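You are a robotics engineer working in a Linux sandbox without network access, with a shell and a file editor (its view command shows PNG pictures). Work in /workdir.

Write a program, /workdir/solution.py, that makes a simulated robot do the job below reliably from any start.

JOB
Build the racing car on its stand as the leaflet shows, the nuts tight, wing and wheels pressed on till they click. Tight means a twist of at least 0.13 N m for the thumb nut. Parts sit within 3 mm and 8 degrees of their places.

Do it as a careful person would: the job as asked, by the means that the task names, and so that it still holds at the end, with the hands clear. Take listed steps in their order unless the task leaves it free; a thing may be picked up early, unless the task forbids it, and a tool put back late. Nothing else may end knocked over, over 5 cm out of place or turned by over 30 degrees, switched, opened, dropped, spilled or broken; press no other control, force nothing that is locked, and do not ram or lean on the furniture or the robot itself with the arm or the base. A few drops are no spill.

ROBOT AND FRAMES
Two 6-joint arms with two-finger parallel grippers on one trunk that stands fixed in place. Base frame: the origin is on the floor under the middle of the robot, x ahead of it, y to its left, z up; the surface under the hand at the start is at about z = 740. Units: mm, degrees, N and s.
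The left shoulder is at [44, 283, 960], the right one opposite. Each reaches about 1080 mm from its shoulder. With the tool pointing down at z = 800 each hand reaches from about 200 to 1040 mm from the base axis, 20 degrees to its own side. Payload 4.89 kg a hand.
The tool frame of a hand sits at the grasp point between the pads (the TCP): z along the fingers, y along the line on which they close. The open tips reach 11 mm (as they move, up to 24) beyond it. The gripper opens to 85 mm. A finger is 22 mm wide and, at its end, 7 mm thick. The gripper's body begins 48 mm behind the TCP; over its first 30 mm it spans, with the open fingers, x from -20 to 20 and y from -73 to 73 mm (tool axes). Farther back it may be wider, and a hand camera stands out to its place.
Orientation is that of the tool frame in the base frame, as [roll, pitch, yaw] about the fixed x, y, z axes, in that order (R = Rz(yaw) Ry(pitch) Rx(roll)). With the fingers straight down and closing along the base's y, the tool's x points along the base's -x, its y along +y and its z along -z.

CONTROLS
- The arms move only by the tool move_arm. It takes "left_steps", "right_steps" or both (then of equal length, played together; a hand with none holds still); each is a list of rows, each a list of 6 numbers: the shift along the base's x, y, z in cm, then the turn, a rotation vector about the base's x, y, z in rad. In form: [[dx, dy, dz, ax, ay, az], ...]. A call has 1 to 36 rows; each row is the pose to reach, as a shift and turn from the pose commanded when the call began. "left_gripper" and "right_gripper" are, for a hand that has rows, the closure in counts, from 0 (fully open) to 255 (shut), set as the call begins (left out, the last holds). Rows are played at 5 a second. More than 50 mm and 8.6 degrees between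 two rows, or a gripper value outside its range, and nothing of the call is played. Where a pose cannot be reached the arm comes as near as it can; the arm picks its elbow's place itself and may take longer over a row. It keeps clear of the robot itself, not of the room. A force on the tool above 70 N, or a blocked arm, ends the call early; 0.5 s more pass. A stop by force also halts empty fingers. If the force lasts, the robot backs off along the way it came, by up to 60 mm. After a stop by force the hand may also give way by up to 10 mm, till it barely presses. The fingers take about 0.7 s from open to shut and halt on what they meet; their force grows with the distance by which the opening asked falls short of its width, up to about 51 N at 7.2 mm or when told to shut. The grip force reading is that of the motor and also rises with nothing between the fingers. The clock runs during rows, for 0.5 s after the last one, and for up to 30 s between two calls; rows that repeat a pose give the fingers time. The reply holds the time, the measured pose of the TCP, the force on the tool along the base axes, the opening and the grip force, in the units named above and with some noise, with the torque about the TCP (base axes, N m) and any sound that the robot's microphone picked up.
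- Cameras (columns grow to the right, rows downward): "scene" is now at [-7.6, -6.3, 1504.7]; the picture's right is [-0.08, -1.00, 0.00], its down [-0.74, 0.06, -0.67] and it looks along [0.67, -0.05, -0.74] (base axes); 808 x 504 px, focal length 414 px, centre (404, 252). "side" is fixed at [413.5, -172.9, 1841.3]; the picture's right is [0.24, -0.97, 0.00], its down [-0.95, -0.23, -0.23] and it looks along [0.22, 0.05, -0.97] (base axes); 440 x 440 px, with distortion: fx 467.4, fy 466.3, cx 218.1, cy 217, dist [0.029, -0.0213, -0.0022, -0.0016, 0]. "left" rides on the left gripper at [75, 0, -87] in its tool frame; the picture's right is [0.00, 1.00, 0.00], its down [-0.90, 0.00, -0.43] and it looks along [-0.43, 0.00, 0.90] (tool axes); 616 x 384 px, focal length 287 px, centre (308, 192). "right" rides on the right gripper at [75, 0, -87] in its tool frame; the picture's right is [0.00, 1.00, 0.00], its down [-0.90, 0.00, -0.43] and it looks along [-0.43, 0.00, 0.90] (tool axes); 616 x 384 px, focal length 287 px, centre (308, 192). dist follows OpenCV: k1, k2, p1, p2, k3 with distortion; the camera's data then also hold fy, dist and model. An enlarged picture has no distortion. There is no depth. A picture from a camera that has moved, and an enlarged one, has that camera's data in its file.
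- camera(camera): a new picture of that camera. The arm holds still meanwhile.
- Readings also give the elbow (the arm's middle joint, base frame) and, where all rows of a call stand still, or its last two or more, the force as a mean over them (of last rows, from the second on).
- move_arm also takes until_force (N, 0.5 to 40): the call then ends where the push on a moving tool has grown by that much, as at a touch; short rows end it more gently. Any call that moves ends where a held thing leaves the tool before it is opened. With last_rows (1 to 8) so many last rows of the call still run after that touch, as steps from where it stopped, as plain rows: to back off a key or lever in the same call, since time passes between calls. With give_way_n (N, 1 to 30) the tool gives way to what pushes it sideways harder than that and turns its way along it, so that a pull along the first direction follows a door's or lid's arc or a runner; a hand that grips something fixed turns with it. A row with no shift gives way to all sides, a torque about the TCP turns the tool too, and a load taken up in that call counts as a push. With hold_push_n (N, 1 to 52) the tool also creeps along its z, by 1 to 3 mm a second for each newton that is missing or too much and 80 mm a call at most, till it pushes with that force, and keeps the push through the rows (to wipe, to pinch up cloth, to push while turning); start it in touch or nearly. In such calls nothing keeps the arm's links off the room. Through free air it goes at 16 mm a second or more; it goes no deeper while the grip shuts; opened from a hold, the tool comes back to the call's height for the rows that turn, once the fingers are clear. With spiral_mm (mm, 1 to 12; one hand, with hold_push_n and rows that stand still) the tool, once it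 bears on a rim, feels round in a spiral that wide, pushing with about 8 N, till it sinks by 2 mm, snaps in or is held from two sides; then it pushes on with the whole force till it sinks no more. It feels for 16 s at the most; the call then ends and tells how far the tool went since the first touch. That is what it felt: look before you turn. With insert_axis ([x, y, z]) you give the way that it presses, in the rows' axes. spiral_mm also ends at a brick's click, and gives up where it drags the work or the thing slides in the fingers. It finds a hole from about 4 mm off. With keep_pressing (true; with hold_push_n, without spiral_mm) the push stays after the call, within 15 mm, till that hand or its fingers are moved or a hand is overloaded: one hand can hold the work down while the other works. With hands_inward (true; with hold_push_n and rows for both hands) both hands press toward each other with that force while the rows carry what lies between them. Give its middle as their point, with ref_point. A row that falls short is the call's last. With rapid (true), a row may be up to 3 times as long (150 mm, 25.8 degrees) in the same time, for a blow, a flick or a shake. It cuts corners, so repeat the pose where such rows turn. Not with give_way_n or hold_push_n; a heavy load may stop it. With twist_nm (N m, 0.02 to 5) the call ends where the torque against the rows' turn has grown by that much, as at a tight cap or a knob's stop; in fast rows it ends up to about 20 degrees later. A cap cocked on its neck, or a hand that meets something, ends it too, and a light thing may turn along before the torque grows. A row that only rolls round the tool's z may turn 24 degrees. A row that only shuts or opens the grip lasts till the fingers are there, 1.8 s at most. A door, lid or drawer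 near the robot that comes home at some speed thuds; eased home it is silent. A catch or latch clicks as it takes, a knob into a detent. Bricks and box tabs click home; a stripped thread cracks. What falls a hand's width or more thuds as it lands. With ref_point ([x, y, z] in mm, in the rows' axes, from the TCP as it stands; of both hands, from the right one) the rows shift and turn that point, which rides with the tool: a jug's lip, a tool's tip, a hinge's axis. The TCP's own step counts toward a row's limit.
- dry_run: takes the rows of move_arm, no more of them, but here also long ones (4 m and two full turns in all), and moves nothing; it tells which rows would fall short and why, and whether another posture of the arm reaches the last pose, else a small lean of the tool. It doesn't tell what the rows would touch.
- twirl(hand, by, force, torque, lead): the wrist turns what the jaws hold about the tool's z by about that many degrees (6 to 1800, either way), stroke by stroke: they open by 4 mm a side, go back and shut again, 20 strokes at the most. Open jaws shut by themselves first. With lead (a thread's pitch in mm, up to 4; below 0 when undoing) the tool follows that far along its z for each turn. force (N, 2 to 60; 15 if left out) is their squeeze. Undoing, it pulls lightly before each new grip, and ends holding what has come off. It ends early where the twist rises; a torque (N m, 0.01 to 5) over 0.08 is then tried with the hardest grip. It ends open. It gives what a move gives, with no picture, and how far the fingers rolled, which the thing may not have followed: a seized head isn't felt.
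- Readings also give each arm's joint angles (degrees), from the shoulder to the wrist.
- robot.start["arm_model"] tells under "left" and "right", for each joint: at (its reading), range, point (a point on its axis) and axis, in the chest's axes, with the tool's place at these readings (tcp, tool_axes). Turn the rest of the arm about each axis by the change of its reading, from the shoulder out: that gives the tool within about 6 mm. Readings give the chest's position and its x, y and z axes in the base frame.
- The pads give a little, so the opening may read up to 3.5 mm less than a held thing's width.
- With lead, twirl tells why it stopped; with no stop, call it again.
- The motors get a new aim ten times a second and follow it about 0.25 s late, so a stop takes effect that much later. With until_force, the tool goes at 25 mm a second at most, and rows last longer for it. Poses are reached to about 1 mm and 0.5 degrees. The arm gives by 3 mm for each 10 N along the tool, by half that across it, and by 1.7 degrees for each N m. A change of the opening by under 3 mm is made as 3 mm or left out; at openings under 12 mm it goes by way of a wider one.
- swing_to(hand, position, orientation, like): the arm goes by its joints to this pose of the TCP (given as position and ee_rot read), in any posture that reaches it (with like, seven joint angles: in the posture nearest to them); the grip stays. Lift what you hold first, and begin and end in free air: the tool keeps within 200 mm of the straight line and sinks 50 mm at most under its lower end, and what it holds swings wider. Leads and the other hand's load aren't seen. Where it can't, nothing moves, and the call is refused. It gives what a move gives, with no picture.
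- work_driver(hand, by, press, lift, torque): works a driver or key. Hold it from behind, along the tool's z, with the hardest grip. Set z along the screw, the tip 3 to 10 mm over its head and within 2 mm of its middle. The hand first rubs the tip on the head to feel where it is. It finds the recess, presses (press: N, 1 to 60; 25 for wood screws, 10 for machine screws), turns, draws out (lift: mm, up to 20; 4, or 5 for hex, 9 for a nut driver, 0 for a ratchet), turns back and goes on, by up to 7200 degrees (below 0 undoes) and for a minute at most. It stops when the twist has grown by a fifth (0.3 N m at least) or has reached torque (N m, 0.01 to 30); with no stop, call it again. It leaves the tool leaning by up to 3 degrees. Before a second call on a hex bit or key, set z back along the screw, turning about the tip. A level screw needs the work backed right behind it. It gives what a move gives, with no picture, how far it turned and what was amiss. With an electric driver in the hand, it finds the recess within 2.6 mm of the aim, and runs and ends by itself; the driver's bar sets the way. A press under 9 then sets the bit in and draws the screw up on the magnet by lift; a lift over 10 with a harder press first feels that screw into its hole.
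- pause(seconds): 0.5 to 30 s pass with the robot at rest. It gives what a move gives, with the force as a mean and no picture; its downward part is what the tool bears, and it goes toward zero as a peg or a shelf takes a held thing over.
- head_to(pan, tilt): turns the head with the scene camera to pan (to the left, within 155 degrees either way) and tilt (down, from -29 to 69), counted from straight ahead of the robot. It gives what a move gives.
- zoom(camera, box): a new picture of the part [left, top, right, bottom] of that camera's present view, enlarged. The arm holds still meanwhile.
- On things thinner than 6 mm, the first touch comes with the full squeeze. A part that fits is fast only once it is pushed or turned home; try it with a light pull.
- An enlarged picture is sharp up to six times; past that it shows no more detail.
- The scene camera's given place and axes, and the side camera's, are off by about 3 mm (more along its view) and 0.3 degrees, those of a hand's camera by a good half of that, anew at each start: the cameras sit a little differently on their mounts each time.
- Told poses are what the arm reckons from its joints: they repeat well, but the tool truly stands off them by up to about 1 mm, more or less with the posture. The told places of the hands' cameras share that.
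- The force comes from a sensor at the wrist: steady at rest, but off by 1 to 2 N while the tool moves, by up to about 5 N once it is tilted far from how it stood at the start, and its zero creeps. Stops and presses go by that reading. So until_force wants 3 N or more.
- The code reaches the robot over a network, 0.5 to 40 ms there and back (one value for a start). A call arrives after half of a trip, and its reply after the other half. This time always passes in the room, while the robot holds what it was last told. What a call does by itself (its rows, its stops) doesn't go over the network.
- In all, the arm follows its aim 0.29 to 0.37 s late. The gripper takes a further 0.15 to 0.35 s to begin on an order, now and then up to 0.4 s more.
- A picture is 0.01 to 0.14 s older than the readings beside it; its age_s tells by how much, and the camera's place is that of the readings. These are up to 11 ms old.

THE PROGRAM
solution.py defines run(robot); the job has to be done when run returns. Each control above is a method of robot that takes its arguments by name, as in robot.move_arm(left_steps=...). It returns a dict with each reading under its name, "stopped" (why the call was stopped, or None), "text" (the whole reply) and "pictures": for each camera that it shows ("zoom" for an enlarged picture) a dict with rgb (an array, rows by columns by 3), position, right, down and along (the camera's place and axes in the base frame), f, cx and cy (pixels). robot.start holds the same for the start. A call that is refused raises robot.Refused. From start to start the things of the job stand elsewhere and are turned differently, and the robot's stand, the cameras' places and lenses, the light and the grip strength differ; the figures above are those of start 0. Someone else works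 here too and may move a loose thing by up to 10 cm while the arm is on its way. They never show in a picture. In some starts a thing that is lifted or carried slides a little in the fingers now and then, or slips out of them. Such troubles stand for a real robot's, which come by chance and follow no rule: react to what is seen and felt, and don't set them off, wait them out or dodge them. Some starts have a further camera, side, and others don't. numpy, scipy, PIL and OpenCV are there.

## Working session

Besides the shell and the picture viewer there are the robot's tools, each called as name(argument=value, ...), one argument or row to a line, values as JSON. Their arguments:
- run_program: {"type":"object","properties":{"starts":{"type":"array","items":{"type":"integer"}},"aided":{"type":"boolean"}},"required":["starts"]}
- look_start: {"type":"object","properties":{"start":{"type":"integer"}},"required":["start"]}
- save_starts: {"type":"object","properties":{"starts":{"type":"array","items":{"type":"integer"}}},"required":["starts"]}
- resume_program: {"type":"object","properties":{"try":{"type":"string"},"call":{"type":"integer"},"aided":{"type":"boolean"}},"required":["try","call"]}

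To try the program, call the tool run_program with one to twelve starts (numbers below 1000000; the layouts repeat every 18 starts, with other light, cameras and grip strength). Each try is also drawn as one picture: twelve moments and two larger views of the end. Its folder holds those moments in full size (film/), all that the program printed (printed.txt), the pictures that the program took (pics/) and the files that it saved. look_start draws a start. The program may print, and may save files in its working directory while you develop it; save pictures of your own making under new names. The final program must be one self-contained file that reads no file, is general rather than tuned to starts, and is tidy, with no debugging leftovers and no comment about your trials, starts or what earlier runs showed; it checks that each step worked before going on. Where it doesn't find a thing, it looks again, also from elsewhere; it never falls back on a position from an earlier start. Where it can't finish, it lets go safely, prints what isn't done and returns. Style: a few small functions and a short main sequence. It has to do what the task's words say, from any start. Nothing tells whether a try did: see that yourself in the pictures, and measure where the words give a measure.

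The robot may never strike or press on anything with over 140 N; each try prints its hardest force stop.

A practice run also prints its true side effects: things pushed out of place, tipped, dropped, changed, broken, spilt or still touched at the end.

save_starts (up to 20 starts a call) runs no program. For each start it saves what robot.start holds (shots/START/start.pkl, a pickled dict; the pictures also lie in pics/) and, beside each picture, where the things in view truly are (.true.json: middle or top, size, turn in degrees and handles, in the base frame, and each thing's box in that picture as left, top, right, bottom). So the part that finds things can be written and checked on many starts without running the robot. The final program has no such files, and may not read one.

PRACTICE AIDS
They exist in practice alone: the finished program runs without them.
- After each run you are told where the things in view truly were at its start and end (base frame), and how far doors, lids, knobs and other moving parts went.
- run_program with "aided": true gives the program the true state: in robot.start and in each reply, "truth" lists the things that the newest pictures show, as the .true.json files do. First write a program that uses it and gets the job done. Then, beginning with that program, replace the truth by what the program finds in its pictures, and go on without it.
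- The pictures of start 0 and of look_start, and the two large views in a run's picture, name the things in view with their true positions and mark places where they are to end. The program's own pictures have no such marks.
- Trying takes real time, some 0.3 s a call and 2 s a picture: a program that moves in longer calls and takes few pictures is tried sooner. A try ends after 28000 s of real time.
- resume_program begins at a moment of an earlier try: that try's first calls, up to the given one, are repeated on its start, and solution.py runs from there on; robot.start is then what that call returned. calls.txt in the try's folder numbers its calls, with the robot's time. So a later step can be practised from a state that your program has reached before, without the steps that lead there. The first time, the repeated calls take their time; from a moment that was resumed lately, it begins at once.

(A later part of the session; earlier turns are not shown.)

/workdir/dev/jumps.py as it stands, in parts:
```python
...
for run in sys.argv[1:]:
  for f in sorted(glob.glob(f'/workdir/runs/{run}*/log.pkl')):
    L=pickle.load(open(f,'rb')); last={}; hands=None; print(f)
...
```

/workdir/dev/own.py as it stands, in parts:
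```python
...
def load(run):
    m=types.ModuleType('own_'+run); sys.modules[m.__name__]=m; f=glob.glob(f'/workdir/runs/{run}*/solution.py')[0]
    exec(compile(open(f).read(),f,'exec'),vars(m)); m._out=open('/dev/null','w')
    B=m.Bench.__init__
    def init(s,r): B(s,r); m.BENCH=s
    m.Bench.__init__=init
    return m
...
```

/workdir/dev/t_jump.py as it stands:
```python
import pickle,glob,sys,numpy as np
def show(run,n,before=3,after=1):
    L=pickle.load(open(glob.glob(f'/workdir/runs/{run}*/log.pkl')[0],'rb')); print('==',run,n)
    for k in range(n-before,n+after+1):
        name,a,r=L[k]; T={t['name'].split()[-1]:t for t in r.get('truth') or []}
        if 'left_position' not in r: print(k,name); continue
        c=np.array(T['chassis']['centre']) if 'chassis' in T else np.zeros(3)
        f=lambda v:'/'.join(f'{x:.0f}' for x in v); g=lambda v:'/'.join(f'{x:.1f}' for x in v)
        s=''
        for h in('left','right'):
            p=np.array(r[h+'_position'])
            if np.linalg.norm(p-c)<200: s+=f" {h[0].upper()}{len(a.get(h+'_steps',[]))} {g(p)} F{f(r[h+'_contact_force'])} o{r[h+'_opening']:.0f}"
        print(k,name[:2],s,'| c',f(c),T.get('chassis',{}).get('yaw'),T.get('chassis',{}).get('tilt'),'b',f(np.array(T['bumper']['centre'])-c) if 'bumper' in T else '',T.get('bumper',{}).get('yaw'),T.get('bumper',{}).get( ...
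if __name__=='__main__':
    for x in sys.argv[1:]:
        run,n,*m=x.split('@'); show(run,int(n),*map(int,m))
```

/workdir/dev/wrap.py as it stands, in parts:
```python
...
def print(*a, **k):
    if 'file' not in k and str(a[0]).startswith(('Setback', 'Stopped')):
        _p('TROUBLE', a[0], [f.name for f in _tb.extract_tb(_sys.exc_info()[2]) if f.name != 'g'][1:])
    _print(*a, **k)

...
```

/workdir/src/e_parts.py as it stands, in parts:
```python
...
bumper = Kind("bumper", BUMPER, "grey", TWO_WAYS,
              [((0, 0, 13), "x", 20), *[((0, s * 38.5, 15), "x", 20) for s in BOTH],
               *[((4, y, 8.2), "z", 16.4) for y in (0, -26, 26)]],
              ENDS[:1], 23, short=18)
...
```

```bash
cd /workdir/dev; python3 jumps.py 013 014 015 016 025 045 047 051 053 054 2>&1 | sed 's/  */ /g; s/\/workdir\/runs\///' | cut -c1-200 | head -90
```

```text
013_start3/log.pkl
 200 302.9 steering servo [ 524. -124. 750.] -> [ 528. -127. 748.] hands [743. 130.] [743. 543.] ['right_steps'] 
014_start3/log.pkl
014_start9/log.pkl
015_start3/log.pkl
015_start9/log.pkl
016_start3/log.pkl
016_start9/log.pkl
 587 1325.3 front bumper [557. -90. 748.] -> [ 537. -147. 748.] hands [722. 75.] [722. 19.] ['right_steps'] 
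025_start18/log.pkl
 41 76.7 propeller duct [ 645. -492. 754.] -> [ 765. -492. 754.] hands [1097. 246.] [1097. 236.] ['right_steps', 'right_gripper'] 
025_start21/log.pkl
 381 856.4 front bumper [ 676. -146. 749.] -> [ 675. -146. 804.] hands [802. 49.] [802. 91.] ['right_steps'] 
 382 859.5 front bumper [ 675. -146. 804.] -> [487. -42. 827.] hands [779. 49.] [779. 204.] ['right_steps'] 
 386 862.1 front bumper [487. -42. 827.] -> [487. -42. 818.] hands [631. 49.] [631. 44.] ['right_steps'] 
 390 867.0 front bumper [487. -41. 818.] -> [487. -41. 814.] hands [634. 49.] [634. 47.] ['right_steps'] 
 391 868.4 front bumper [487. -41. 814.] -> [487. -41. 823.] hands [636. 49.] [636. 54.] ['right_steps'] 
 395 871.0 front bumper [487. -41. 823.] -> [486. -41. 818.] hands [632. 49.] [632. 46.] ['right_steps'] 
 399 876.9 front bumper [486. -41. 818.] -> [486. -41. 810.] hands [634. 48.] [634. 45.] ['right_steps'] 
 400 878.9 front bumper [486. -41. 810.] -> [488. -41. 807.] hands [637. 49.] [637. 49.] ['right_steps', 'right_gripper'] 
 401 880.4 front bumper [488. -41. 807.] -> [486. -40. 791.] hands [639. 50.] [639. 93.] ['right_steps'] 
 549 1091.7 front bumper [483. -41. 792.] -> [483. -44. 795.] hands [96. 75.] [95. 75.] ['right_steps', 'left_steps'] 
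 550 1092.9 front bumper [483. -44. 795.] -> [486. -48. 796.] hands [97. 72.] [98. 71.] ['right_steps', 'left_steps'] 
 611 1183.9 front bumper [486. -47. 796.] -> [492. -46. 796.] hands [650. 122.] [650. 128.] ['right_steps'] 
025_start25/log.pkl
 418 948.9 front bumper [ 487. -150. 749.] -> [ 487. -150. 804.] hands [762. 50.] [762. 91.] ['right_steps'] 
 419 954.5 front bumper [ 487. -150. 804.] -> [539. -91. 826.] hands [738. 50.] [738. 73.] ['right_steps'] 
 423 957.3 front bumper [539. -91. 826.] -> [539. -92. 818.] hands [684. 50.] [684. 47.] ['right_steps'] 
 424 960.0 front bumper [539. -92. 818.] -> [538. -92. 808.] hands [688. 50.] [688. 45.] ['right_steps'] 
 425 962.1 front bumper [538. -92. 808.] -> [542. -91. 791.] hands [692. 50.] [692. 50.] ['right_steps', 'right_gripper'] 
025_start31/log.pkl
 128 213.6 propeller duct [ 595. -458. 754.] -> [ 595. -342. 754.] hands [1055. 403.] [1055. 257.] ['right_steps', 'right_gripper'] 
045_start36/log.pkl
 41 81.3 propeller duct [ 645. -492. 754.] -> [ 765. -492. 754.] hands [1097. 247.] [1097. 237.] ['right_steps', 'right_gripper'] 
045_start43/log.pkl
 357 855.9 front bumper [ 487. -150. 749.] -> [ 487. -150. 804.] hands [761. 50.] [761. 91.] ['right_steps'] 
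 358 861.4 front bumper [ 487. -150. 804.] -> [536. -92. 827.] hands [737. 50.] [737. 71.] ['right_steps'] 
 362 864.0 front bumper [536. -92. 828.] -> [536. -93. 818.] hands [683. 50.] [683. 46.] ['right_steps'] 
 366 869.4 front bumper [535. -93. 818.] -> [535. -92. 809.] hands [688. 50.] [688. 45.] ['right_steps'] 
 367 871.4 front bumper [535. -92. 809.] -> [536. -92. 791.] hands [691. 50.] [691. 50.] ['right_steps', 'right_gripper'] 
045_start50/log.pkl
 438 970.1 front bumper [559. 35. 749.] -> [559. 35. 804.] hands [619. 50.] [619. 91.] ['right_steps'] 
 439 974.2 front bumper [559. 35. 804.] -> [589. -41. 827.] hands [590. 50.] [590. 133.] ['right_steps'] 
 443 977.0 front bumper [589. -41. 827.] -> [589. -42. 818.] hands [651. 51.] [651. 47.] ['right_steps'] 
 448 983.4 front bumper [589. -42. 815.] -> [589. -42. 823.] hands [657. 50.] [657. 55.] ['right_steps'] 
 452 986.2 front bumper [589. -42. 823.] -> [589. -43. 818.] hands [654. 50.] [654. 49.] ['right_steps'] 
 457 992.5 front bumper [589. -43. 816.] -> [589. -43. 823.] hands [658. 50.] [658. 54.] ['right_steps'] 
 461 995.3 front bumper [589. -43. 823.] -> [589. -42. 818.] hands [655. 50.] [655. 46.] ['right_steps'] 
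 465 1001.3 front bumper [588. -42. 818.] -> [588. -42. 808.] hands [656. 50.] [656. 46.] ['right_steps'] 
 466 1003.2 front bumper [588. -42. 808.] -> [591. -41. 791.] hands [660. 50.] [660. 50.] ['right_steps', 'right_gripper'] 
045_start53/log.pkl
 448 1057.2 front bumper [ 410. -110. 749.] -> [ 410. -109. 803.] hands [721. 50.] [721. 91.] ['right_steps'] 
 449 1059.9 front bumper [ 410. -109. 803.] -> [538. -92. 827.] hands [695. 51.] [695. 141.] ['right_steps'] 
 453 1062.6 front bumper [538. -92. 827.] -> [538. -92. 818.] hands [684. 50.] [684. 46.] ['right_steps'] 
 457 1068.4 front bumper [537. -93. 818.] -> [537. -92. 808.] hands [688. 50.] [688. 45.] ['right_steps'] 
 458 1070.5 front bumper [537. -92. 808.] -> [543. -92. 791.] hands [692. 50.] [692. 50.] ['right_steps', 'right_gripper'] 
 658 1372.5 front bumper [543. -92. 792.] -> [539. -92. 792.] hands [700. 125.] [700. 122.] ['right_steps'] 
047_start54/log.pkl
 41 82.0 propeller duct [ 645. -492. 754.] -> [ 765. -492. 754.] hands [1097. 248.] [1097. 236.] ['right_steps', 'right_gripper'] 
 472 1081.8 front bumper [ 683. -237. 749.] -> [ 683. -237. 804.] hands [881. 50.] [881. 91.] ['right_steps'] 
 473 1084.7 front bumper [ 683. -237. 804.] -> [588. -92. 826.] hands [861. 50.] [861. 146.] ['right_steps'] 
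 477 1087.3 front bumper [588. -92. 826.] -> [588. -93. 817.] hands [696. 51.] [696. 48.] ['right_steps'] 
 480 1092.1 front bumper [588. -92. 817.] -> [588. -92. 808.] hands [700. 51.] [700. 47.] ['right_steps'] 
 481 1094.1 front bumper [588. -92. 808.] -> [592. -92. 791.] hands [704. 51.] [704. 51.] ['right_steps', 'right_gripper'] 
047_start55/log.pkl
 2 5.7 propeller duct [ 545. -392. 754.] -> [ 545. -508. 754.] hands [986. 294.] [986. 396.] ['right_steps'] 
 47 86.8 propeller duct [ 545. -392. 754.] -> [ 665. -392. 754.] hands [986. 261.] [986. 260.] ['right_steps', 'right_gripper'] 
 513 813.7 propeller duct [ 545. -508. 754.] -> [ 545. -392. 754.] hands [1094. 376.] [294. 376.] ['left_steps', 'left_gripper'] 
 725 1466.7 front bumper [ 581. -293. 749.] -> [ 581. -292. 804.] hands [904. 51.] [904. 91.] ['right_steps'] 
 726 1471.3 front bumper [ 581. -292. 804.] -> [490. 10. 827.] hands [883. 51.] [883. 278.] ['right_steps'] 
 730 1474.1 front bumper [490. 10. 827.] -> [490. 9. 817.] hands [585. 51.] [585. 47.] ['right_steps'] 
 735 1480.4 front bumper [490. 8. 816.] -> [490. 8. 823.] hands [592. 50.] [592. 54.] ['right_steps'] 
 739 1483.0 front bumper [490. 8. 823.] -> [490. 8. 817.] hands [589. 51.] [589. 48.] ['right_steps'] 
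 742 1487.9 front bumper [490. 9. 817.] -> [490. 9. 809.] hands [591. 51.] [591. 48.] ['right_steps'] 
 743 1489.8 front bumper [490. 9. 809.] -> [495. 9. 791.] hands [595. 51.] [595. 51.] ['right_steps', 'right_gripper'] 
 942 1792.7 front bumper [494. 10. 792.] -> [490. 10. 791.] hands [603. 124.] [603. 120.] ['right_steps'] 
047_start56/log.pkl
 1172 1924.1 front bumper [ 375. -219. 749.] -> [ 375. -219. 803.] hands [819. 50.] [819. 92.] ['right_steps'] 
 1173 1928.6 front bumper [ 375. -219. 803.] -> [488. -41. 829.] hands [797. 51.] [797. 183.] ['right_steps'] 
 1177 1931.2 front bumper [488. -41. 829.] -> [487. -41. 818.] hands [629. 51.] [629. 47.] ['right_steps'] 
 1181 1936.8 front bumper [487. -41. 817.] -> [487. -41. 809.] hands [634. 51.] [634. 47.] ['right_steps'] 
 1182 1938.8 front bumper [487. -41. 809.] -> [491. -47. 794.] hands [638. 51.] [638. 51.] ['right_steps', 'right_gripper'] 
047_start58/log.pkl
 166 293.2 rear wing [904. -32. 750.] -> [ 869. -106. 750.] hands [825. 784.] [ 79. 784.] ['left_steps', 'left_gripper'] 
047_start59/log.pkl
 467 1053.5 front bumper [ 528. -109. 749.] -> [ 528. -110. 803.] hands [731. 51.] [731. 91.] ['right_steps'] 
 468 1056.2 front bumper [ 528. -110. 803.] -> [534. 8. 828.] hands [708. 50.] [708. 90.] ['right_steps'] 
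 472 1059.0 front bumper [534. 8. 828.] -> [536. 8. 818.] hands [595. 50.] [595. 47.] ['right_steps'] 
 476 1064.0 front bumper [536. 7. 818.] -> [535. 8. 814.] hands [601. 50.] [601. 48.] ['right_steps'] 
 477 1065.5 front bumper [535. 8. 814.] -> [535. 8. 823.] hands [602. 51.] [602. 56.] ['right_steps'] 
```

```bash
cd /workdir/dev; python3 - <<E
import pickle,numpy as np
np.set_printoptions(suppress=True,precision=2,linewidth=200)
L=pickle.load(open('/workdir/runs/054_start102/log.pkl','rb'))
for k in range(1013,1022):
    n,a,r=L[k]; print(k,np.array(a.get('left_steps',[[0]*6])[-1][:3])*10,r['left_position'],r['left_ee_rot'],r.get('left_mean force'),r['left_contact_force'],r['left_wrist_torque'])
L=pickle.load(open('/workdir/runs/040_start9/log.pkl','rb'))
for k in range(478,486):
    n,a,r=L[k]
    if 'left_position' in r: print(k,n,np.array(a.get('left_steps',[[0]*6])[-1][:3])*10,r['left_position'],r.get('left_mean force'),r['left_contact_force'],r['left_wrist_torque'],r['t'])
L=pickle.load(open('/workdir/runs/034_start9/log.pkl','rb'))
for k in range(484,496):
    n,a,r=L[k]
    if 'left_position' in r: print(k,n,np.array(a.get('left_steps',[[0]*6])[-1][:3])*10,r['left_position'],r.get('left_mean force'),r['left_contact_force'],r['left_wrist_torque'],r['t'])
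E
python3 -c "import mujoco" 2>&1 | tail -1
```

```text
1013 [ 0.13  4.31 -0.06] [866.9, 133.7, 806.9] [176.9, -2.1, 88.8] [1.83, 17.56, -1.52] [1.8, 16.8, -1.6] [0.54, 0.1, 0.0]
1014 [0.18 2.94 0.12] [866.9, 133.8, 806.9] [176.9, -2.0, 88.8] [-0.16, 10.55, -1.34] [-0.3, 10.1, -1.5] [0.57, 0.06, 0.04]
1015 [-0.13  1.89  0.21] [866.9, 133.9, 806.9] [176.9, -1.9, 88.8] [0.75, 5.59, -1.57] [0.8, 5.2, -1.5] [0.58, 0.14, 0.11]
1016 [0.01 1.14 0.14] [866.9, 134.0, 806.9] [176.9, -1.9, 88.9] [1.6, 2.95, -1.81] [1.4, 2.8, -1.5] [0.59, 0.13, 0.16]
1017 [0.14 0.75 0.07] [866.2, 134.4, 807.1] [177.0, -1.8, 89.3] [0.77, 3.21, -1.56] [-1.4, 4.6, -0.4] [0.55, 0.15, 0.41]
1018 [0.02 0.78 0.15] [866.6, 133.9, 807.1] [177.0, -1.7, 88.6] [2.7, 0.31, -1.98] [2.9, 0.2, -2.0] [0.54, 0.19, -0.03]
1019 [0.31 0.35 0.02] [866.6, 134.0, 807.1] [177.0, -1.7, 88.5] [2.06, -1.33, -2.15] [1.7, -1.9, -2.3] [0.54, 0.16, -0.06]
1020 [0 0 0] [866.5, 134.3, 807.0] [177.0, -1.1, 88.7] None [1.1, -1.3, -2.1] [0.55, 0.2, -0.16]
1021 [0. 0. 0.] [866.6, 133.2, 807.1] [177.0, -1.0, 88.7] [1.08, -1.56, -2.3] [1.1, -2.0, -2.5] [0.32, 0.15, 0.02]
478 pause [0 0 0] [619.0, 96.5, 811.7] [-0.25, 1.34, -0.56] [-0.4, 1.3, -0.5] [-0.19, -0.03, 0.05] 1048.5
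480 move_arm [ 0.01 -1.   -0.  ] [619.1, 96.3, 811.7] [-0.62, 4.05, -0.45] [-0.4, 4.3, -0.3] [-0.17, 0.01, 0.05] 1050.2
481 pause [0 0 0] [619.1, 96.8, 811.7] [-0.24, 5.0, -0.4] [1.1, 7.1, 0.1] [-0.15, 0.02, 0.05] 1051.2
483 move_arm [-0.81 -2.37  0.37] [617.6, 95.9, 811.3] [-1.07, 11.06, -0.74] [-1.1, 10.4, -0.9] [0.06, 0.03, 0.02] 1052.8
484 pause [0 0 0] [617.6, 95.9, 811.3] [-1.24, 10.84, -1.01] [-0.9, 11.1, -0.7] [-0.03, 0.07, 0.01] 1053.8
484 move_arm [ 0.5  -0.3  -0.87] [618.2, 101.5, 811.6] None [0.4, 0.5, -1.1] [-0.12, 0.05, 0.0] 1110.9
485 move_arm [  0. -12.   0.] [618.9, 96.3, 811.7] None [0.2, 1.1, -2.0] [-0.15, 0.03, 0.01] 1113.1
486 pause [0 0 0] [618.9, 96.4, 811.7] [0.05, 1.14, -1.55] [-0.1, 1.1, -1.5] [-0.18, -0.01, 0.03] 1114.1
488 pause [0 0 0] [618.9, 96.4, 811.7] [0.07, 1.04, -1.58] [0.2, 1.1, -1.7] [-0.19, 0.01, 0.01] 1115.3
490 pause [0 0 0] [618.9, 96.4, 811.7] [0.03, 1.06, -1.54] [0.1, 0.7, -1.7] [-0.14, 0.01, 0.01] 1116.4
491 move_arm [ 0.  -0.7  0. ] [619.1, 96.2, 811.7] None [0.3, 3.5, -2.2] [-0.12, -0.04, 0.03] 1117.5
492 pause [0 0 0] [619.1, 96.3, 811.7] [0.24, 3.92, -1.59] [0.3, 3.8, -1.4] [-0.12, 0.0, 0.02] 1118.5
494 pause [0 0 0] [619.1, 96.3, 811.7] [0.25, 3.89, -1.56] [0.3, 4.0, -1.4] [-0.15, -0.01, 0.02] 1119.7
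```

```bash
cd /workdir/dev; cat slips.py; python3 slips.py 045 047 051 054 2>&1 | cut -c1-170 | head -50
```

```text
import pickle,glob,sys,numpy as np
for f in sorted(sum([glob.glob(f'/workdir/runs/{r}*/log.pkl') for r in sys.argv[1:]],[])):
    L=pickle.load(open(f,'rb')); shut={}; picks=0; prev=None; ev=[]
    for n,(name,a,r) in enumerate(L):
        if r.get('t') is None: continue
        for s in('left','right'):
            if a.get(s+'_gripper')==255 and r[s+'_opening']>2: shut[s]=(n,r['t'],r[s+'_position']); picks+=1
            if 'left the tool' in (r.get('stopped') or '') and s+'_steps' in a:
                ev.append(f"  {n} pick#{picks} t-grip {r['t']-shut[s][1]:.1f} calls {n-shut[s][0]} moved {np.round(np.array(r[s+'_position'])-shut[s][2])} call {r['t']-prev['t']:.1f}s rows {len(a[s+'_steps'])} {r.get('heard') or ''}")
        prev=r
    print(f.split('/')[-2],'picks',picks); print('\n'.join(ev)) if ev else None
045_start36 picks 13
045_start43 picks 17
045_start50 picks 17
  354 pick#10 t-grip 1.3 calls 1 moved [-0.  0. 55.] call 1.3s rows 4 
045_start53 picks 20
  231 pick#7 t-grip 3.7 calls 2 moved [-119.   32.  105.] call 2.3s rows 15 thud
  267 pick#9 t-grip 1.5 calls 1 moved [-0. -0. 55.] call 1.5s rows 4 
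047_start54 picks 21
047_start55 picks 23
047_start56 picks 21
  438 pick#15 t-grip 1.5 calls 1 moved [-0.  0. 55.] call 1.5s rows 4 
  731 pick#16 t-grip 275.8 calls 266 moved [-184.  232.   40.] call 5.7s rows 27 thud
  1109 pick#19 t-grip 1.2 calls 1 moved [-0. -0. 54.] call 1.2s rows 4 
047_start58 picks 3
  105 pick#1 t-grip 1.3 calls 1 moved [ 0.  0. 55.] call 1.3s rows 4 
047_start59 picks 19
047_start60 picks 21
051_start74 picks 6
  187 pick#4 t-grip 3.8 calls 2 moved [-139. -209.   70.] call 2.3s rows 13 
051_start75 picks 16
051_start76 picks 25
  107 pick#1 t-grip 4.6 calls 2 moved [-205. -108.   20.] call 3.2s rows 16 
  478 pick#14 t-grip 1.3 calls 1 moved [-0. -0. 55.] call 1.3s rows 4 
  493 pick#15 t-grip 1.4 calls 1 moved [-0. -0. 55.] call 1.4s rows 4 
  557 pick#17 t-grip 1.4 calls 1 moved [ 0.  0. 55.] call 1.4s rows 4 
  642 pick#20 t-grip 1.2 calls 1 moved [ 0.  0. 54.] call 1.2s rows 4 
051_start80 picks 20
  541 pick#17 t-grip 1.1 calls 1 moved [-0.  0. 54.] call 1.1s rows 4 
  633 pick#20 t-grip 22.1 calls 11 moved [ 0. -0.  9.] call 2.0s rows 3 
051_start82 picks 29
  256 pick#7 t-grip 1.3 calls 1 moved [-0. -0. 55.] call 1.3s rows 4 
  495 pick#16 t-grip 2.5 calls 2 moved [ -0.  -0. 140.] call 1.1s rows 15 
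  512 pick#17 t-grip 4.4 calls 2 moved [-52. 144.  66.] call 3.0s rows 22 
  553 pick#18 t-grip 3.4 calls 2 moved [-13.  18. 104.] call 2.0s rows 26 thud
051_start83 picks 19
  550 pick#16 t-grip 3.0 calls 2 moved [ 15. -16. 172.] call 1.6s rows 18 thud
054_start101 picks 30
054_start102 picks 33
```

```bash
cd /workdir/dev; cat > t_slide.py <<E
import pickle,glob,sys,numpy as np
from scipy.spatial.transform import Rotation as R
for f in sorted(sum([glob.glob(f'/workdir/runs/{r}*/log.pkl') for r in sys.argv[1:]],[])):
    L=pickle.load(open(f,'rb')); held={}; ev=[]
    for n,(name,a,r) in enumerate(L):
        if r.get('left_position') is None: continue
        for s in('left','right'):
            p=np.array(r[s+'_position']); M=R.from_euler('xyz',r[s+'_ee_rot'],degrees=True).as_matrix(); T=r.get('truth') or []
            g=a.get(s+'_gripper')
            if g is not None or name=='twirl' or r[s+'_opening']<2: held.pop(s,None)
            if g==255 and r[s+'_opening']>2 and T:
                t=min(T,key=lambda t:np.linalg.norm(t['centre']-p)+(40 if 'chassis' in t['name'] else 0)); held[s]=[t['name'],M.T@(t['centre']-p),n,n,t['tilt']]
            elif s in held:
                c=[t for t in T if t['name']==held[s][0]]
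                if c:
                    t=min(c,key=lambda t:np.linalg.norm(t['centre']-p)); l=M.T@(t['centre']-p); d=l-held[s][1]
                    if 1.9<np.linalg.norm(d)<25 and np.linalg.norm(r[s+'_contact_force'])<4: ev.append(f"{n}(+{n-held[s][2]}) {t['name'].split()[-1]} {d.round(0)} tilt {held[s][4]}>{t['tilt']}")
                    if np.linalg.norm(d)<25: held[s][1]=l; held[s][4]=t['tilt']
    print(f.split('/')[-2],'; '.join(ev)[:600])
E
python3 t_slide.py 023 025 045 047 051 054 | sed 's/  */ /g'
```

```text
023_start9 
025_start18 
025_start21 
025_start25 
025_start31 
045_start36 
045_start43 
045_start50 116(+2) receiver [1. 0. 3.] tilt 0>0; 214(+2) motor [-1. 0. 2.] tilt 0>0
045_start53 390(+2) wing [ 1. -0. 3.] tilt 0>3
047_start54 
047_start55 
047_start56 396(+2) nut [ 1. -0. -2.] tilt 0>0
047_start58 
047_start59 
047_start60 
051_start74 113(+5) chassis [-1. -0. 2.] tilt 0>1
051_start75 
051_start76 249(+2) chassis [-2. 1. -0.] tilt 0>0; 356(+2) battery [-0. 0. 3.] tilt 0>5; 573(+2) wing [-0. 1. 3.] tilt 0>3
051_start80 362(+2) wing [0. 0. 3.] tilt 0>3; 492(+8) wing [ 0. -0. 3.] tilt 0>3; 624(+2) wing [-0. -0. 3.] tilt 0>3
051_start82 
051_start83 265(+2) motor [-1. -1. 2.] tilt 0>0; 921(+2) wheel [ 1. 1. -1.] tilt 90>90
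054_start101 329(+2) battery [ 2. 0. -1.] tilt 0>45
054_start102 210(+2) controller [-1. -1. 1.] tilt 0>0; 263(+2) receiver [-2. 1. -0.] tilt 180>90
```

```bash
cd /workdir/dev; python3 t_jump.py 054_start101@702@5@2 | cut -c1-170; grep -n "bumper\|bump \|JUMP" ../runs/054_start101/log.txt | grep -v "spot" | cut -c1-190 | sed 's/  */ /g; s/array//g' | head -40
```

```text
== 054_start101 702
697 camera
698 zoom
699 mo  | c 0/0/0 None None b 586/-91/817 -89.0 180 
700 mo  | c 0/0/0 None None b 586/-91/810 -89.0 180 
701 mo  | c 0/0/0 None None b 587/-91/791 -89.0 180 
702 mo  R4 585.9/-46.4/893.5 F1/-0/-0 o24 | c 711/-90/810 -89.0 0 b -124/-1/-19 -89.0 180 
703 pa  R0 585.9/-46.4/893.4 F1/-0/-0 o24 | c 711/-90/810 -89.0 0 b -124/-1/-19 -89.0 180 
704 camera
16:[49 89s] confirm bumper 0 True 0.91 v1 [ 733.6 -273.6 740. 159.9] moved [1.2 0. ] true-est [ 0.4 0.6 -0.2] yaw -110.0 tilt 0
237:[655 1567s] plan bumper seat ('right', 0, 0, ([ -0. , -45.5, 12. ]), ([ 586., -92., 783., -180.])) 0.8s
238:[659 1579s] last look bumper True 0.82 [0.4 0. ] true-est [ 0.4 0.2 -0.2] yaw -110.0 tilt 0
239:[663 1587s] picked bumper 20.1
240:[666 1598s] DROPPED bumper [ 745.7 -256.4 823.7 -165.8]
243:[675 1618s] confirm bumper 50 False 0.67 v3 [ 745.7 -256.4 774.2 -165.8] moved [0. 0.] 
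245:[686 1640s] confirm bumper 0 True 3834.00 v2 [ 719.8 -201.1 740. 170.2] moved [1.2 0. ] 
246:[686 1640s] plan bumper seat ('right', 0, 0, ([ -0. , -45.5, 12. ]), ([ 586., -92., 783., -180.])) 0.2s
247:[690 1646s] last look bumper True 0.82 [0.3 0.1] 
248:[694 1654s] picked bumper 20.1
253:[705 1671s] bump 394 0.89 [ 0.14 -0.23 0.59]
254:[705 1671s] SEAT bumper True 3 0.82 [-0.1 0.1 0.1 -0.1 -0.1 0.6] true-est [ 0.6 0.5 -0.3] yaw -89.0 tilt 180
336:[921 2171s] JUMP [587.0, -94.0, 794.0] [711.0, -90.0, 810.0]
432:[1166 2827s] bump 216 0.85 [-0.27 0.07 -0.08]
437:[1173 2835s] bump 237 0.84 [-0.13 -0.01 -0.18]
445:[1209 2890s] bump 313 0.84 [-0.38 -0.17 0.13]
```

```bash
cd /workdir/dev; python3 - <<E
import pickle,numpy as np
L=pickle.load(open('/workdir/runs/054_start101/log.pkl','rb')); prev=None
for n in range(702,len(L)):
    T={t['name'].split()[-1]:t for t in L[n][2].get('truth') or []}
    if 'bumper' in T:
        b=T['bumper']; s=(round(b['centre'][2]/3),round(b['yaw']/4),round(b['tilt']/3))
        if s!=prev: print(n,b['centre'],b['yaw'],b['tilt'])
        prev=s
E
python3 t_jump.py 054_start101@910@12@5 | cut -c1-170;  sed -n '300,345p' ../runs/054_start101/log.txt | cut -c1-150 | sed 's/  */ /g; s/array//g' | grep -v "hold\|  car"
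```

```text
702 [587.0, -91.0, 791.0] -89.0 180
912 [587.0, -90.0, 792.0] -91.0 180
913 [588.0, -92.0, 793.0] -79.0 179
914 [587.0, -92.0, 793.0] -79.0 178
916 [588.0, -93.0, 794.0] -79.0 178
918 [588.0, -93.0, 794.0] -79.0 179
920 [587.0, -93.0, 794.0] -80.0 178
922 [587.0, -91.0, 791.0] -90.0 180
1177 [587.0, -89.0, 791.0] -91.0 180
1198 [586.0, -89.0, 791.0] -90.0 180
== 054_start101 910
898 mo  L0 814.2/-11.9/807.5 F0/0/-1 o56 R14 684.8/-68.4/850.9 F1/-0/2 o0 | c 711/-90/810 -90.0 0 b -124/-1/-19 -89.0 180 
899 pa  L0 814.2/-11.9/807.5 F0/-0/-1 o56 R0 684.8/-68.5/851.0 F1/-0/1 o0 | c 711/-90/810 -90.0 0 b -124/-1/-19 -89.0 180 
900 mo  L0 814.1/-11.9/807.6 F0/0/-1 o56 R7 684.0/-66.2/845.8 F-0/-1/4 o0 | c 711/-90/810 -90.0 0 b -124/-1/-19 -89.0 180 
901 mo  L3 814.1/-11.9/807.6 F0/-0/-1 o56 R3 684.0/-66.1/845.8 F-0/-1/4 o0 | c 711/-90/810 -90.0 0 b -124/-1/-19 -89.0 180 
902 mo  L3 814.3/-12.5/807.4 F2/2/1 o56 R3 684.2/-65.7/845.8 F-0/-2/6 o0 | c 711/-90/810 -90.0 0 b -124/0/-19 -89.0 180 
903 mo  L3 814.4/-13.0/807.4 F2/3/-0 o56 R3 684.2/-65.7/845.8 F-0/-3/6 o0 | c 711/-90/810 -90.0 0 b -124/0/-19 -89.0 180 
904 mo  L3 814.4/-13.2/807.4 F2/2/-0 o56 R3 684.2/-65.7/845.8 F0/-2/6 o0 | c 711/-90/810 -90.0 0 b -124/0/-19 -89.0 180 
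905 mo  L3 814.8/-14.3/807.2 F-1/2/-1 o56 R3 684.4/-65.7/845.8 F2/-3/8 o0 | c 711/-90/810 -90.0 0 b -124/1/-19 -90.0 180 
906 mo  L3 814.8/-14.4/807.2 F1/6/-1 o56 R3 684.4/-65.7/845.8 F1/-4/12 o0 | c 711/-90/810 -90.0 0 b -124/1/-19 -90.0 180 
907 mo  L3 815.3/-14.8/807.2 F1/8/-0 o56 R3 684.6/-65.2/845.7 F-0/-5/14 o0 | c 711/-90/810 -91.0 0 b -124/2/-19 -90.0 180 
908 mo  L3 815.5/-14.8/807.3 F-1/14/-0 o56 R3 684.7/-65.1/845.8 F-2/-7/18 o0 | c 711/-90/810 -91.0 0 b -124/2/-19 -90.0 180 
909 mo  L3 815.6/-14.9/807.4 F-2/17/-0 o56 R3 684.6/-65.0/845.8 F-1/-9/20 o0 | c 711/-90/810 -91.0 0 b -124/2/-19 -90.0 180 
910 mo  L3 815.5/-15.6/807.5 F1/17/-0 o56 R3 684.6/-65.0/845.8 F-1/-9/22 o0 | c 711/-90/810 -91.0 0 b -124/2/-19 -90.0 180 
911 mo  L3 815.6/-15.9/807.6 F-2/22/0 o56 R3 684.6/-65.0/845.7 F-2/-9/24 o0 | c 711/-90/810 -91.0 0 b -124/2/-19 -90.0 180 
912 mo  L3 815.8/-16.0/807.8 F-1/24/-1 o56 R3 684.6/-64.9/845.7 F-1/-12/28 o0 | c 711/-90/810 -91.0 0 b -124/0/-18 -91.0 180 
913 mo  L3 815.8/-16.8/807.5 F-1/27/1 o56 R3 684.6/-64.9/845.7 F-1/-12/30 o0 | c 711/-90/810 -91.0 0 b -123/-2/-17 -79.0 179 snap
914 mo  L3 815.8/-16.9/807.5 F-0/30/-1 o56 R3 684.7/-64.9/845.7 F-2/-13/32 o0 | c 711/-90/810 -91.0 0 b -124/-2/-17 -79.0 178 
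915 mo  L3 815.8/-16.9/807.5 F2/24/-1 o56 R3 684.6/-64.9/845.7 F4/-10/23 o0 | c 711/-90/810 -91.0 0 b -124/-2/-17 -79.0 178 
[827 1939s] spot wheel [] 7.2s
[827 1939s] spot wheel [] 9.6s
[836 1969s] askew 0.18 [ 865.4 -60. 812.9 -90.1 -144.3 16.2] 8s
[836 1969s] confirm wheel 0 False 0.13 v2 [830. -87. 800. 0.] moved [0. 0.] true-est [-15. -71. -4.] yaw -180.0 tilt 90
[845 1994s] askew 0.28 [ 775.3 -79.2 733.8 20.7 -11.1 -113.8] 8s
[845 1994s] confirm wheel 0 False 0.28 v2 [818. -99. 800. 0.] moved [0. 0.] true-est [ -3. -59. -4.] yaw -180.0 tilt 90
[850 2007s] spot wheel [] 8.2s
[850 2007s] spot wheel [] 10.9s
[853 2031s] spot wheel [] 1.2s
[853 2031s] spot wheel [] 1.5s
[857 2042s] spot wheel [] 0.3s
[857 2042s] spot wheel [] 0.3s
[861 2050s] spot wheel [] 0.4s
[861 2050s] spot wheel [] 0.5s
[865 2059s] spot wheel [] 0.2s
[865 2059s] spot wheel [] 0.3s
[869 2067s] spot wheel [] 2.4s
[869 2067s] spot wheel [] 3.5s
[873 2081s] spot wheel [] 2.2s
[873 2081s] spot wheel [] 2.9s
[877 2093s] spot wheel [] 1.8s
[877 2093s] spot wheel [] 2.1s
[881 2103s] spot wheel [] 0.6s
[881 2103s] spot wheel [] 0.3s
[881 2103s] plan wheel seat ('left', 0, 0, ([-0., -7., -9.]), ([ 814., -22., 796., -180.])) 0.7s
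[885 2111s] last look wheel True 0.59 [0.8 0.5] true-est [0.3 0.2 0. ] yaw -4.0 tilt 90
[889 2120s] picked wheel 56.1
[893 2124s] car left [-2.32 0.32 -0.02 0.01 0.02 0.56] 0.59
[895 2130s] left 3.72 [0.01 0. 0.06]
[900 2144s] feel False goal-pose [ 0.5 0.43 -0.62] F [-0.2 -1.2 4.5]
[903 2147s] sq l [814.4 -13. 807.4] F[1.81 2.57 0.21] r [684.2 -65.7 845.8] F[-0.75 -2.01 4.07]
[907 2153s] sq l [815.3 -14.8 807.2] F[ 0.24 7.66 -0.19] r [684.6 -65.2 845.7] F[-0.8 -4.37 11.98]
[912 2159s] sq l [815.8 -16. 807.8] F[-0.95 23.59 -0.5 ] r [684.6 -64.9 845.7] F[ -1.51 -11.61 26.21]
[913 2161s] ! move_arm ['heard: snap']
[913 2161s] sq l [815.8 -16.8 807.5] F[-1.13 26.15 1.19] r [684.6 -64.9 845.7] F[ -1.73 -11.92 28. ]
[921 2171s] JUMP [587.0, -94.0, 794.0] [711.0, -90.0, 810.0]
[927 2177s] car left [-2.48 0.67 0.11 -0.02 0. 0.24] 0.57
[927 2177s] SEAT wheel True 3 0.52 [ 0.2 -0.7 -1.6 -0.1 2. 0.2] true-est [-0.3 1.8 -0. ] yaw 0.0 tilt 90
[927 2177s] STATE 13
[933 2186s] spot wheel [] 7.7s
[933 2186s] spot wheel [] 10.1s
[942 2216s] askew 0.17 [864.9 -66.6 816.8 -38. -36.9 -68.5] 8s
[942 2216s] confirm wheel 0 False 0.17 v2 [830. -87. 800. 0.] moved [0. 0.] true-est [-16. 67. -4.] yaw 0.0 tilt 90
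[951 2239s] askew 0.36 [ 600.6 -93. 729.2 -125.7 126.2 -7. ] 7s
[951 2239s] confirm wheel 0 False 0.36 v2 [596. -84. 800. 0.] moved [0. 0.] true-est [ 31. 172. -24.] yaw -4.0 tilt 90
```

```bash
cd /workdir/runs; for d in 025_start2[15] 045* 047* 050* 051* 054*; do s=$(grep -h "  bump \|JUMP" $d/log.txt | head -7 | sed 's/\[\([0-9]*\) [0-9]*s\] *bump [0-9]* /\1:/; s/  */ /g' | tr '\n' ' ' | cut -c1-230); b=$(grep -h "SEAT bumper" $d/log.txt | head -1| sed 's/.*SEAT bumper//; s/true-est.*yaw/yaw/; s/  */ /g'); [ -n "$b" ] && echo "$d $b | $s"; done
```

```text
025_start21  True 3 0.73 [-0.1 0.2 -0.4 -0.1 -0.4 0.9] yaw -89.0 tilt 0 | 
025_start25  True 3 0.74 [ 0.4 0.8 -0.4 0. -0.2 -0.3] yaw 90.0 tilt 0 | 
045_start43  True 3 0.73 [-0. 0.2 -0.8 0.2 -0.2 0.3] yaw 91.0 tilt 0 | 371:0.78 [-0.06 -0.07 0.32] 523:0.77 [-0.13 -0.07 0.41] 574:0.74 [-0.19 -0.8 0.34] 
045_start50  True 3 0.76 [ 0.3 0.7 -0.5 -0.2 -0.2 -0.3] yaw -90.0 tilt 0 | 470:0.76 [ 0.26 0.72 -0.23] 575:0.64 [0.11 0.83 0.27] 584:0.65 [-0.06 0.99 0.55] 602:0.68 [0.09 0.64 0.18] 611:0.69 [0.1 0.67 0.21] 619:0.66 [0.11 0.71 0.17] 651:0.75 [ 0.18 0.85 -0.14] 
045_start53  True 3 0.76 [ 0.4 0.4 -0.5 0. -0.4 0.9] yaw 92.0 tilt 0 | 462:0.74 [0.35 0.23 1. ] 571:0.84 [-0.09 -0.26 0.73] 603:0.79 [ 0.18 -0.15 0.48] 650:0.79 [ 0.11 -0.74 0.59] 
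047_start54  True 3 0.74 [ 0.1 0.2 -0.5 -0.1 0. -0.8] yaw -90.0 tilt 0 | 485:0.80 [ 0.13 0.14 -0.83] 788:0.75 [ 0.3 0.22 -1.14] 839:0.75 [ 0.16 -0.48 -0.84] 
047_start55  True 3 0.68 [ 0.3 0.4 -0. -0.4 -0.3 -0. ] yaw -89.0 tilt 0 | 747:0.73 [0.22 0.67 0. ] 885:0.77 [ 0.3 0.75 -0.19] 934:0.73 [ 0.28 -0.06 0.11] 
047_start56  False 9 0.50 [ 3.2 0.6 3.1 1.9 -0.8 0.3] yaw 91.0 tilt 2 | 1186:0.31 [ 0.69 -0.8 -0.19] [1187 1944s] JUMP [493.0, -47.0, 794.0] [614.0, -40.0, 810.0] 
047_start59  True 3 0.71 [ 0.4 0.3 -0.5 -0. -0.4 1.1] yaw 92.0 tilt 0 | 507:0.76 [0.28 0.19 1.14] 703:0.72 [0.26 0.39 0.86] 744:0.81 [ 0.35 -0.48 1.09] 
047_start60  True 3 0.83 [-0.1 -0.5 -0.8 0.1 -0. -0.2] yaw 90.0 tilt 0 | 520:0.84 [-0.09 -0.51 -0.17] 673:0.74 [-0.13 0.13 0.03] 721:0.77 [-0.16 -0.69 -0.18] 
050_start13  True 3 0.81 [-0. -0.3 -0.1 -0.1 -0. 0.7] yaw -89.0 tilt 0 | 105:0.84 [0.04 0.26 0.75] 
050_start14  True 3 0.82 [ 0.1 0.3 -0.1 -0. 0.2 0.6] yaw 91.0 tilt 0 | 101:0.86 [-0.17 -0.27 0.58] 
050_start16  True 3 0.83 [-0. 0.1 -0.7 -0.3 -0.8 0.1] yaw 90.0 tilt 0 | 105:0.82 [ 0.24 -0.18 0.15] 
050_start3  True 3 0.78 [ 0.1 0. -0.1 -0.2 -0.2 0.3] yaw 90.0 tilt 0 | 114:0.76 [ 0. -0.07 0.34] 
050_start8  True 3 0.87 [ 0.1 -0.3 -0.2 0.3 1.2 0.1] yaw 90.0 tilt 0 | 104:0.92 [-0.42 0.29 0.04] 
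050_start9  True 3 0.80 [ 0.1 0.3 -0.1 -0.1 -0.2 -0. ] yaw -90.0 tilt 0 | 105:0.85 [-0.03 -0.37 -0.02] 
051_start75  True 3 0.80 [ 0.2 -0. 0.5 -0.1 -0.3 0.3] yaw 91.0 tilt 0 | 406:0.78 [-0.15 -0.15 0.34] 599:0.65 [-0.16 0.22 0.57] 650:0.78 [ 0.01 -0.55 0.65] 
051_start76  True 3 0.82 [-0.2 0.1 0.1 0. -0. -0.4] yaw -90.0 tilt 0 | 634:0.87 [ 0.18 -0.16 -0.41] 849:0.86 [-0.03 0.54 -0.18] 882:0.84 [ 0.11 0.18 -0.37] 940:0.67 [ 0.58 -0.79 0.32] 
051_start82  True 3 0.81 [-0.3 0.6 -0.5 -0.5 0.5 -0.6] yaw -90.0 tilt 0 | 1035:0.86 [ 0.15 -0.7 -0.61] 1253:0.87 [ 0.17 -0.03 -0.83] 1302:0.82 [ 0.32 -0.76 -0.49] 
051_start83  True 3 0.79 [ 0.3 0.4 0.3 0. -0.5 -0.5] yaw 89.0 tilt 0 | 542:0.77 [-0.16 -0.5 -0.47] 1059:0.64 [ 0.1 -0.36 -0.49] 
054_start101  True 3 0.82 [-0.1 0.1 0.1 -0.1 -0.1 0.6] yaw -89.0 tilt 180 | 705:0.89 [ 0.14 -0.23 0.59] [921 2171s] JUMP [587.0, -94.0, 794.0] [711.0, -90.0, 810.0] 1166:0.85 [-0.27 0.07 -0.08] 1173:0.84 [-0.13 -0.01 -0.18] 1209:0.84 [-0.38 -0.17 0.13] 
054_start102  True 3 0.80 [-0. -0. -0.2 0. -0. 0.6] yaw -89.0 tilt 0 | 848:0.82 [0.05 0.06 0.6 ] [1017 2220s] JUMP [638.0, 56.0, 795.0] [762.0, 60.0, 811.0] 1135:0.31 [ 1.05 0.74 -0.79] 1183:0.25 [-1.64 -0.29 -0.01] 
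```

```bash
cd /workdir/dev
cat t_ins.py; python3 t_ins.py 053 054 | cut -c1-220
```

```text
"""insert statistics from the logs"""
import glob,re,sys,collections,numpy as np
SH={'thumb nut':3.7,'wing':2,'bumper':18,'wheel':4}
R=collections.defaultdict(list)
for f in sorted(sum((glob.glob(f'/workdir/runs/{r}*/log.txt') for r in sys.argv[1:]),[])):
    kind=None; tries=[]
    for l in open(f):
        if m:=re.search(r"plan (.*) seat \('(.)",l): kind,side=m.groups(); tries=[]
        elif m:=re.search(r'  left (\S+) \[(.*)\]',l):
            if kind is None: continue
            left=float(m[1]); a=np.array(m[2].split(),float); tries.append(a)
            if left<SH.get(kind,0)+2: R[kind].append((len(tries),side,a,f.split('/')[-2][-2:])); tries=[]
for k,v in R.items():
    A=np.array([x[2] for x in v]); n=np.array([x[0] for x in v])
    print(k,len(v),'tries mean %.1f max %d first %.2f'%(n.mean(),n.max(),(n==1).mean()),'mean',A.mean(0).round(2),'sd',A.std(0).round(2))
    if k in('wing','bumper'): print('   ',' '.join(f'{s}{sd}:{t}({a[0]:.1f},{a[1]:.1f})' for t,sd,a,s in v))
controller 3 tries mean 1.0 max 1 first 1.00 mean [0.26 0.04 0.  ] sd [0.53 0.28 0.  ]
receiver 4 tries mean 1.0 max 1 first 1.00 mean [-0.04  0.15  0.  ] sd [0.48 0.1  0.  ]
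servo 4 tries mean 1.0 max 1 first 1.00 mean [0.3  0.03 0.  ] sd [0.18 0.19 0.  ]
motor 3 tries mean 1.0 max 1 first 1.00 mean [ 0.33 -0.15  0.  ] sd [0.33 0.16 0.  ]
chassis 2 tries mean 1.0 max 1 first 1.00 mean [ 0.24 -0.11  0.  ] sd [0.15 0.09 0.  ]
battery 2 tries mean 1.0 max 1 first 1.00 mean [0.06 0.02 0.  ] sd [0.18 0.08 0.  ]
strap 2 tries mean 1.0 max 1 first 1.00 mean [-0.32 -0.14  0.  ] sd [0.22 0.1  0.  ]
thumb nut 4 tries mean 1.0 max 1 first 1.00 mean [-0.07 -0.02  0.  ] sd [0.06 0.09 0.  ]
aerial 2 tries mean 3.0 max 5 first 0.50 mean [0.76 0.16 0.  ] sd [0.44 0.35 0.  ]
wing 2 tries mean 1.0 max 1 first 1.00 mean [ 0.18 -0.12  0.  ] sd [0.1  0.21 0.  ]
    01r:1(0.3,0.1) 02l:1(0.1,-0.3)
bumper 2 tries mean 2.5 max 4 first 0.50 mean [0.04 0.46 0.  ] sd [0.04 0.2  0.  ]
    01r:1(0.1,0.2) 02r:4(0.0,0.7)
wheel 8 tries mean 2.0 max 6 first 0.62 mean [ 0.11  0.   -0.15] sd [0.3  0.   0.62]
```

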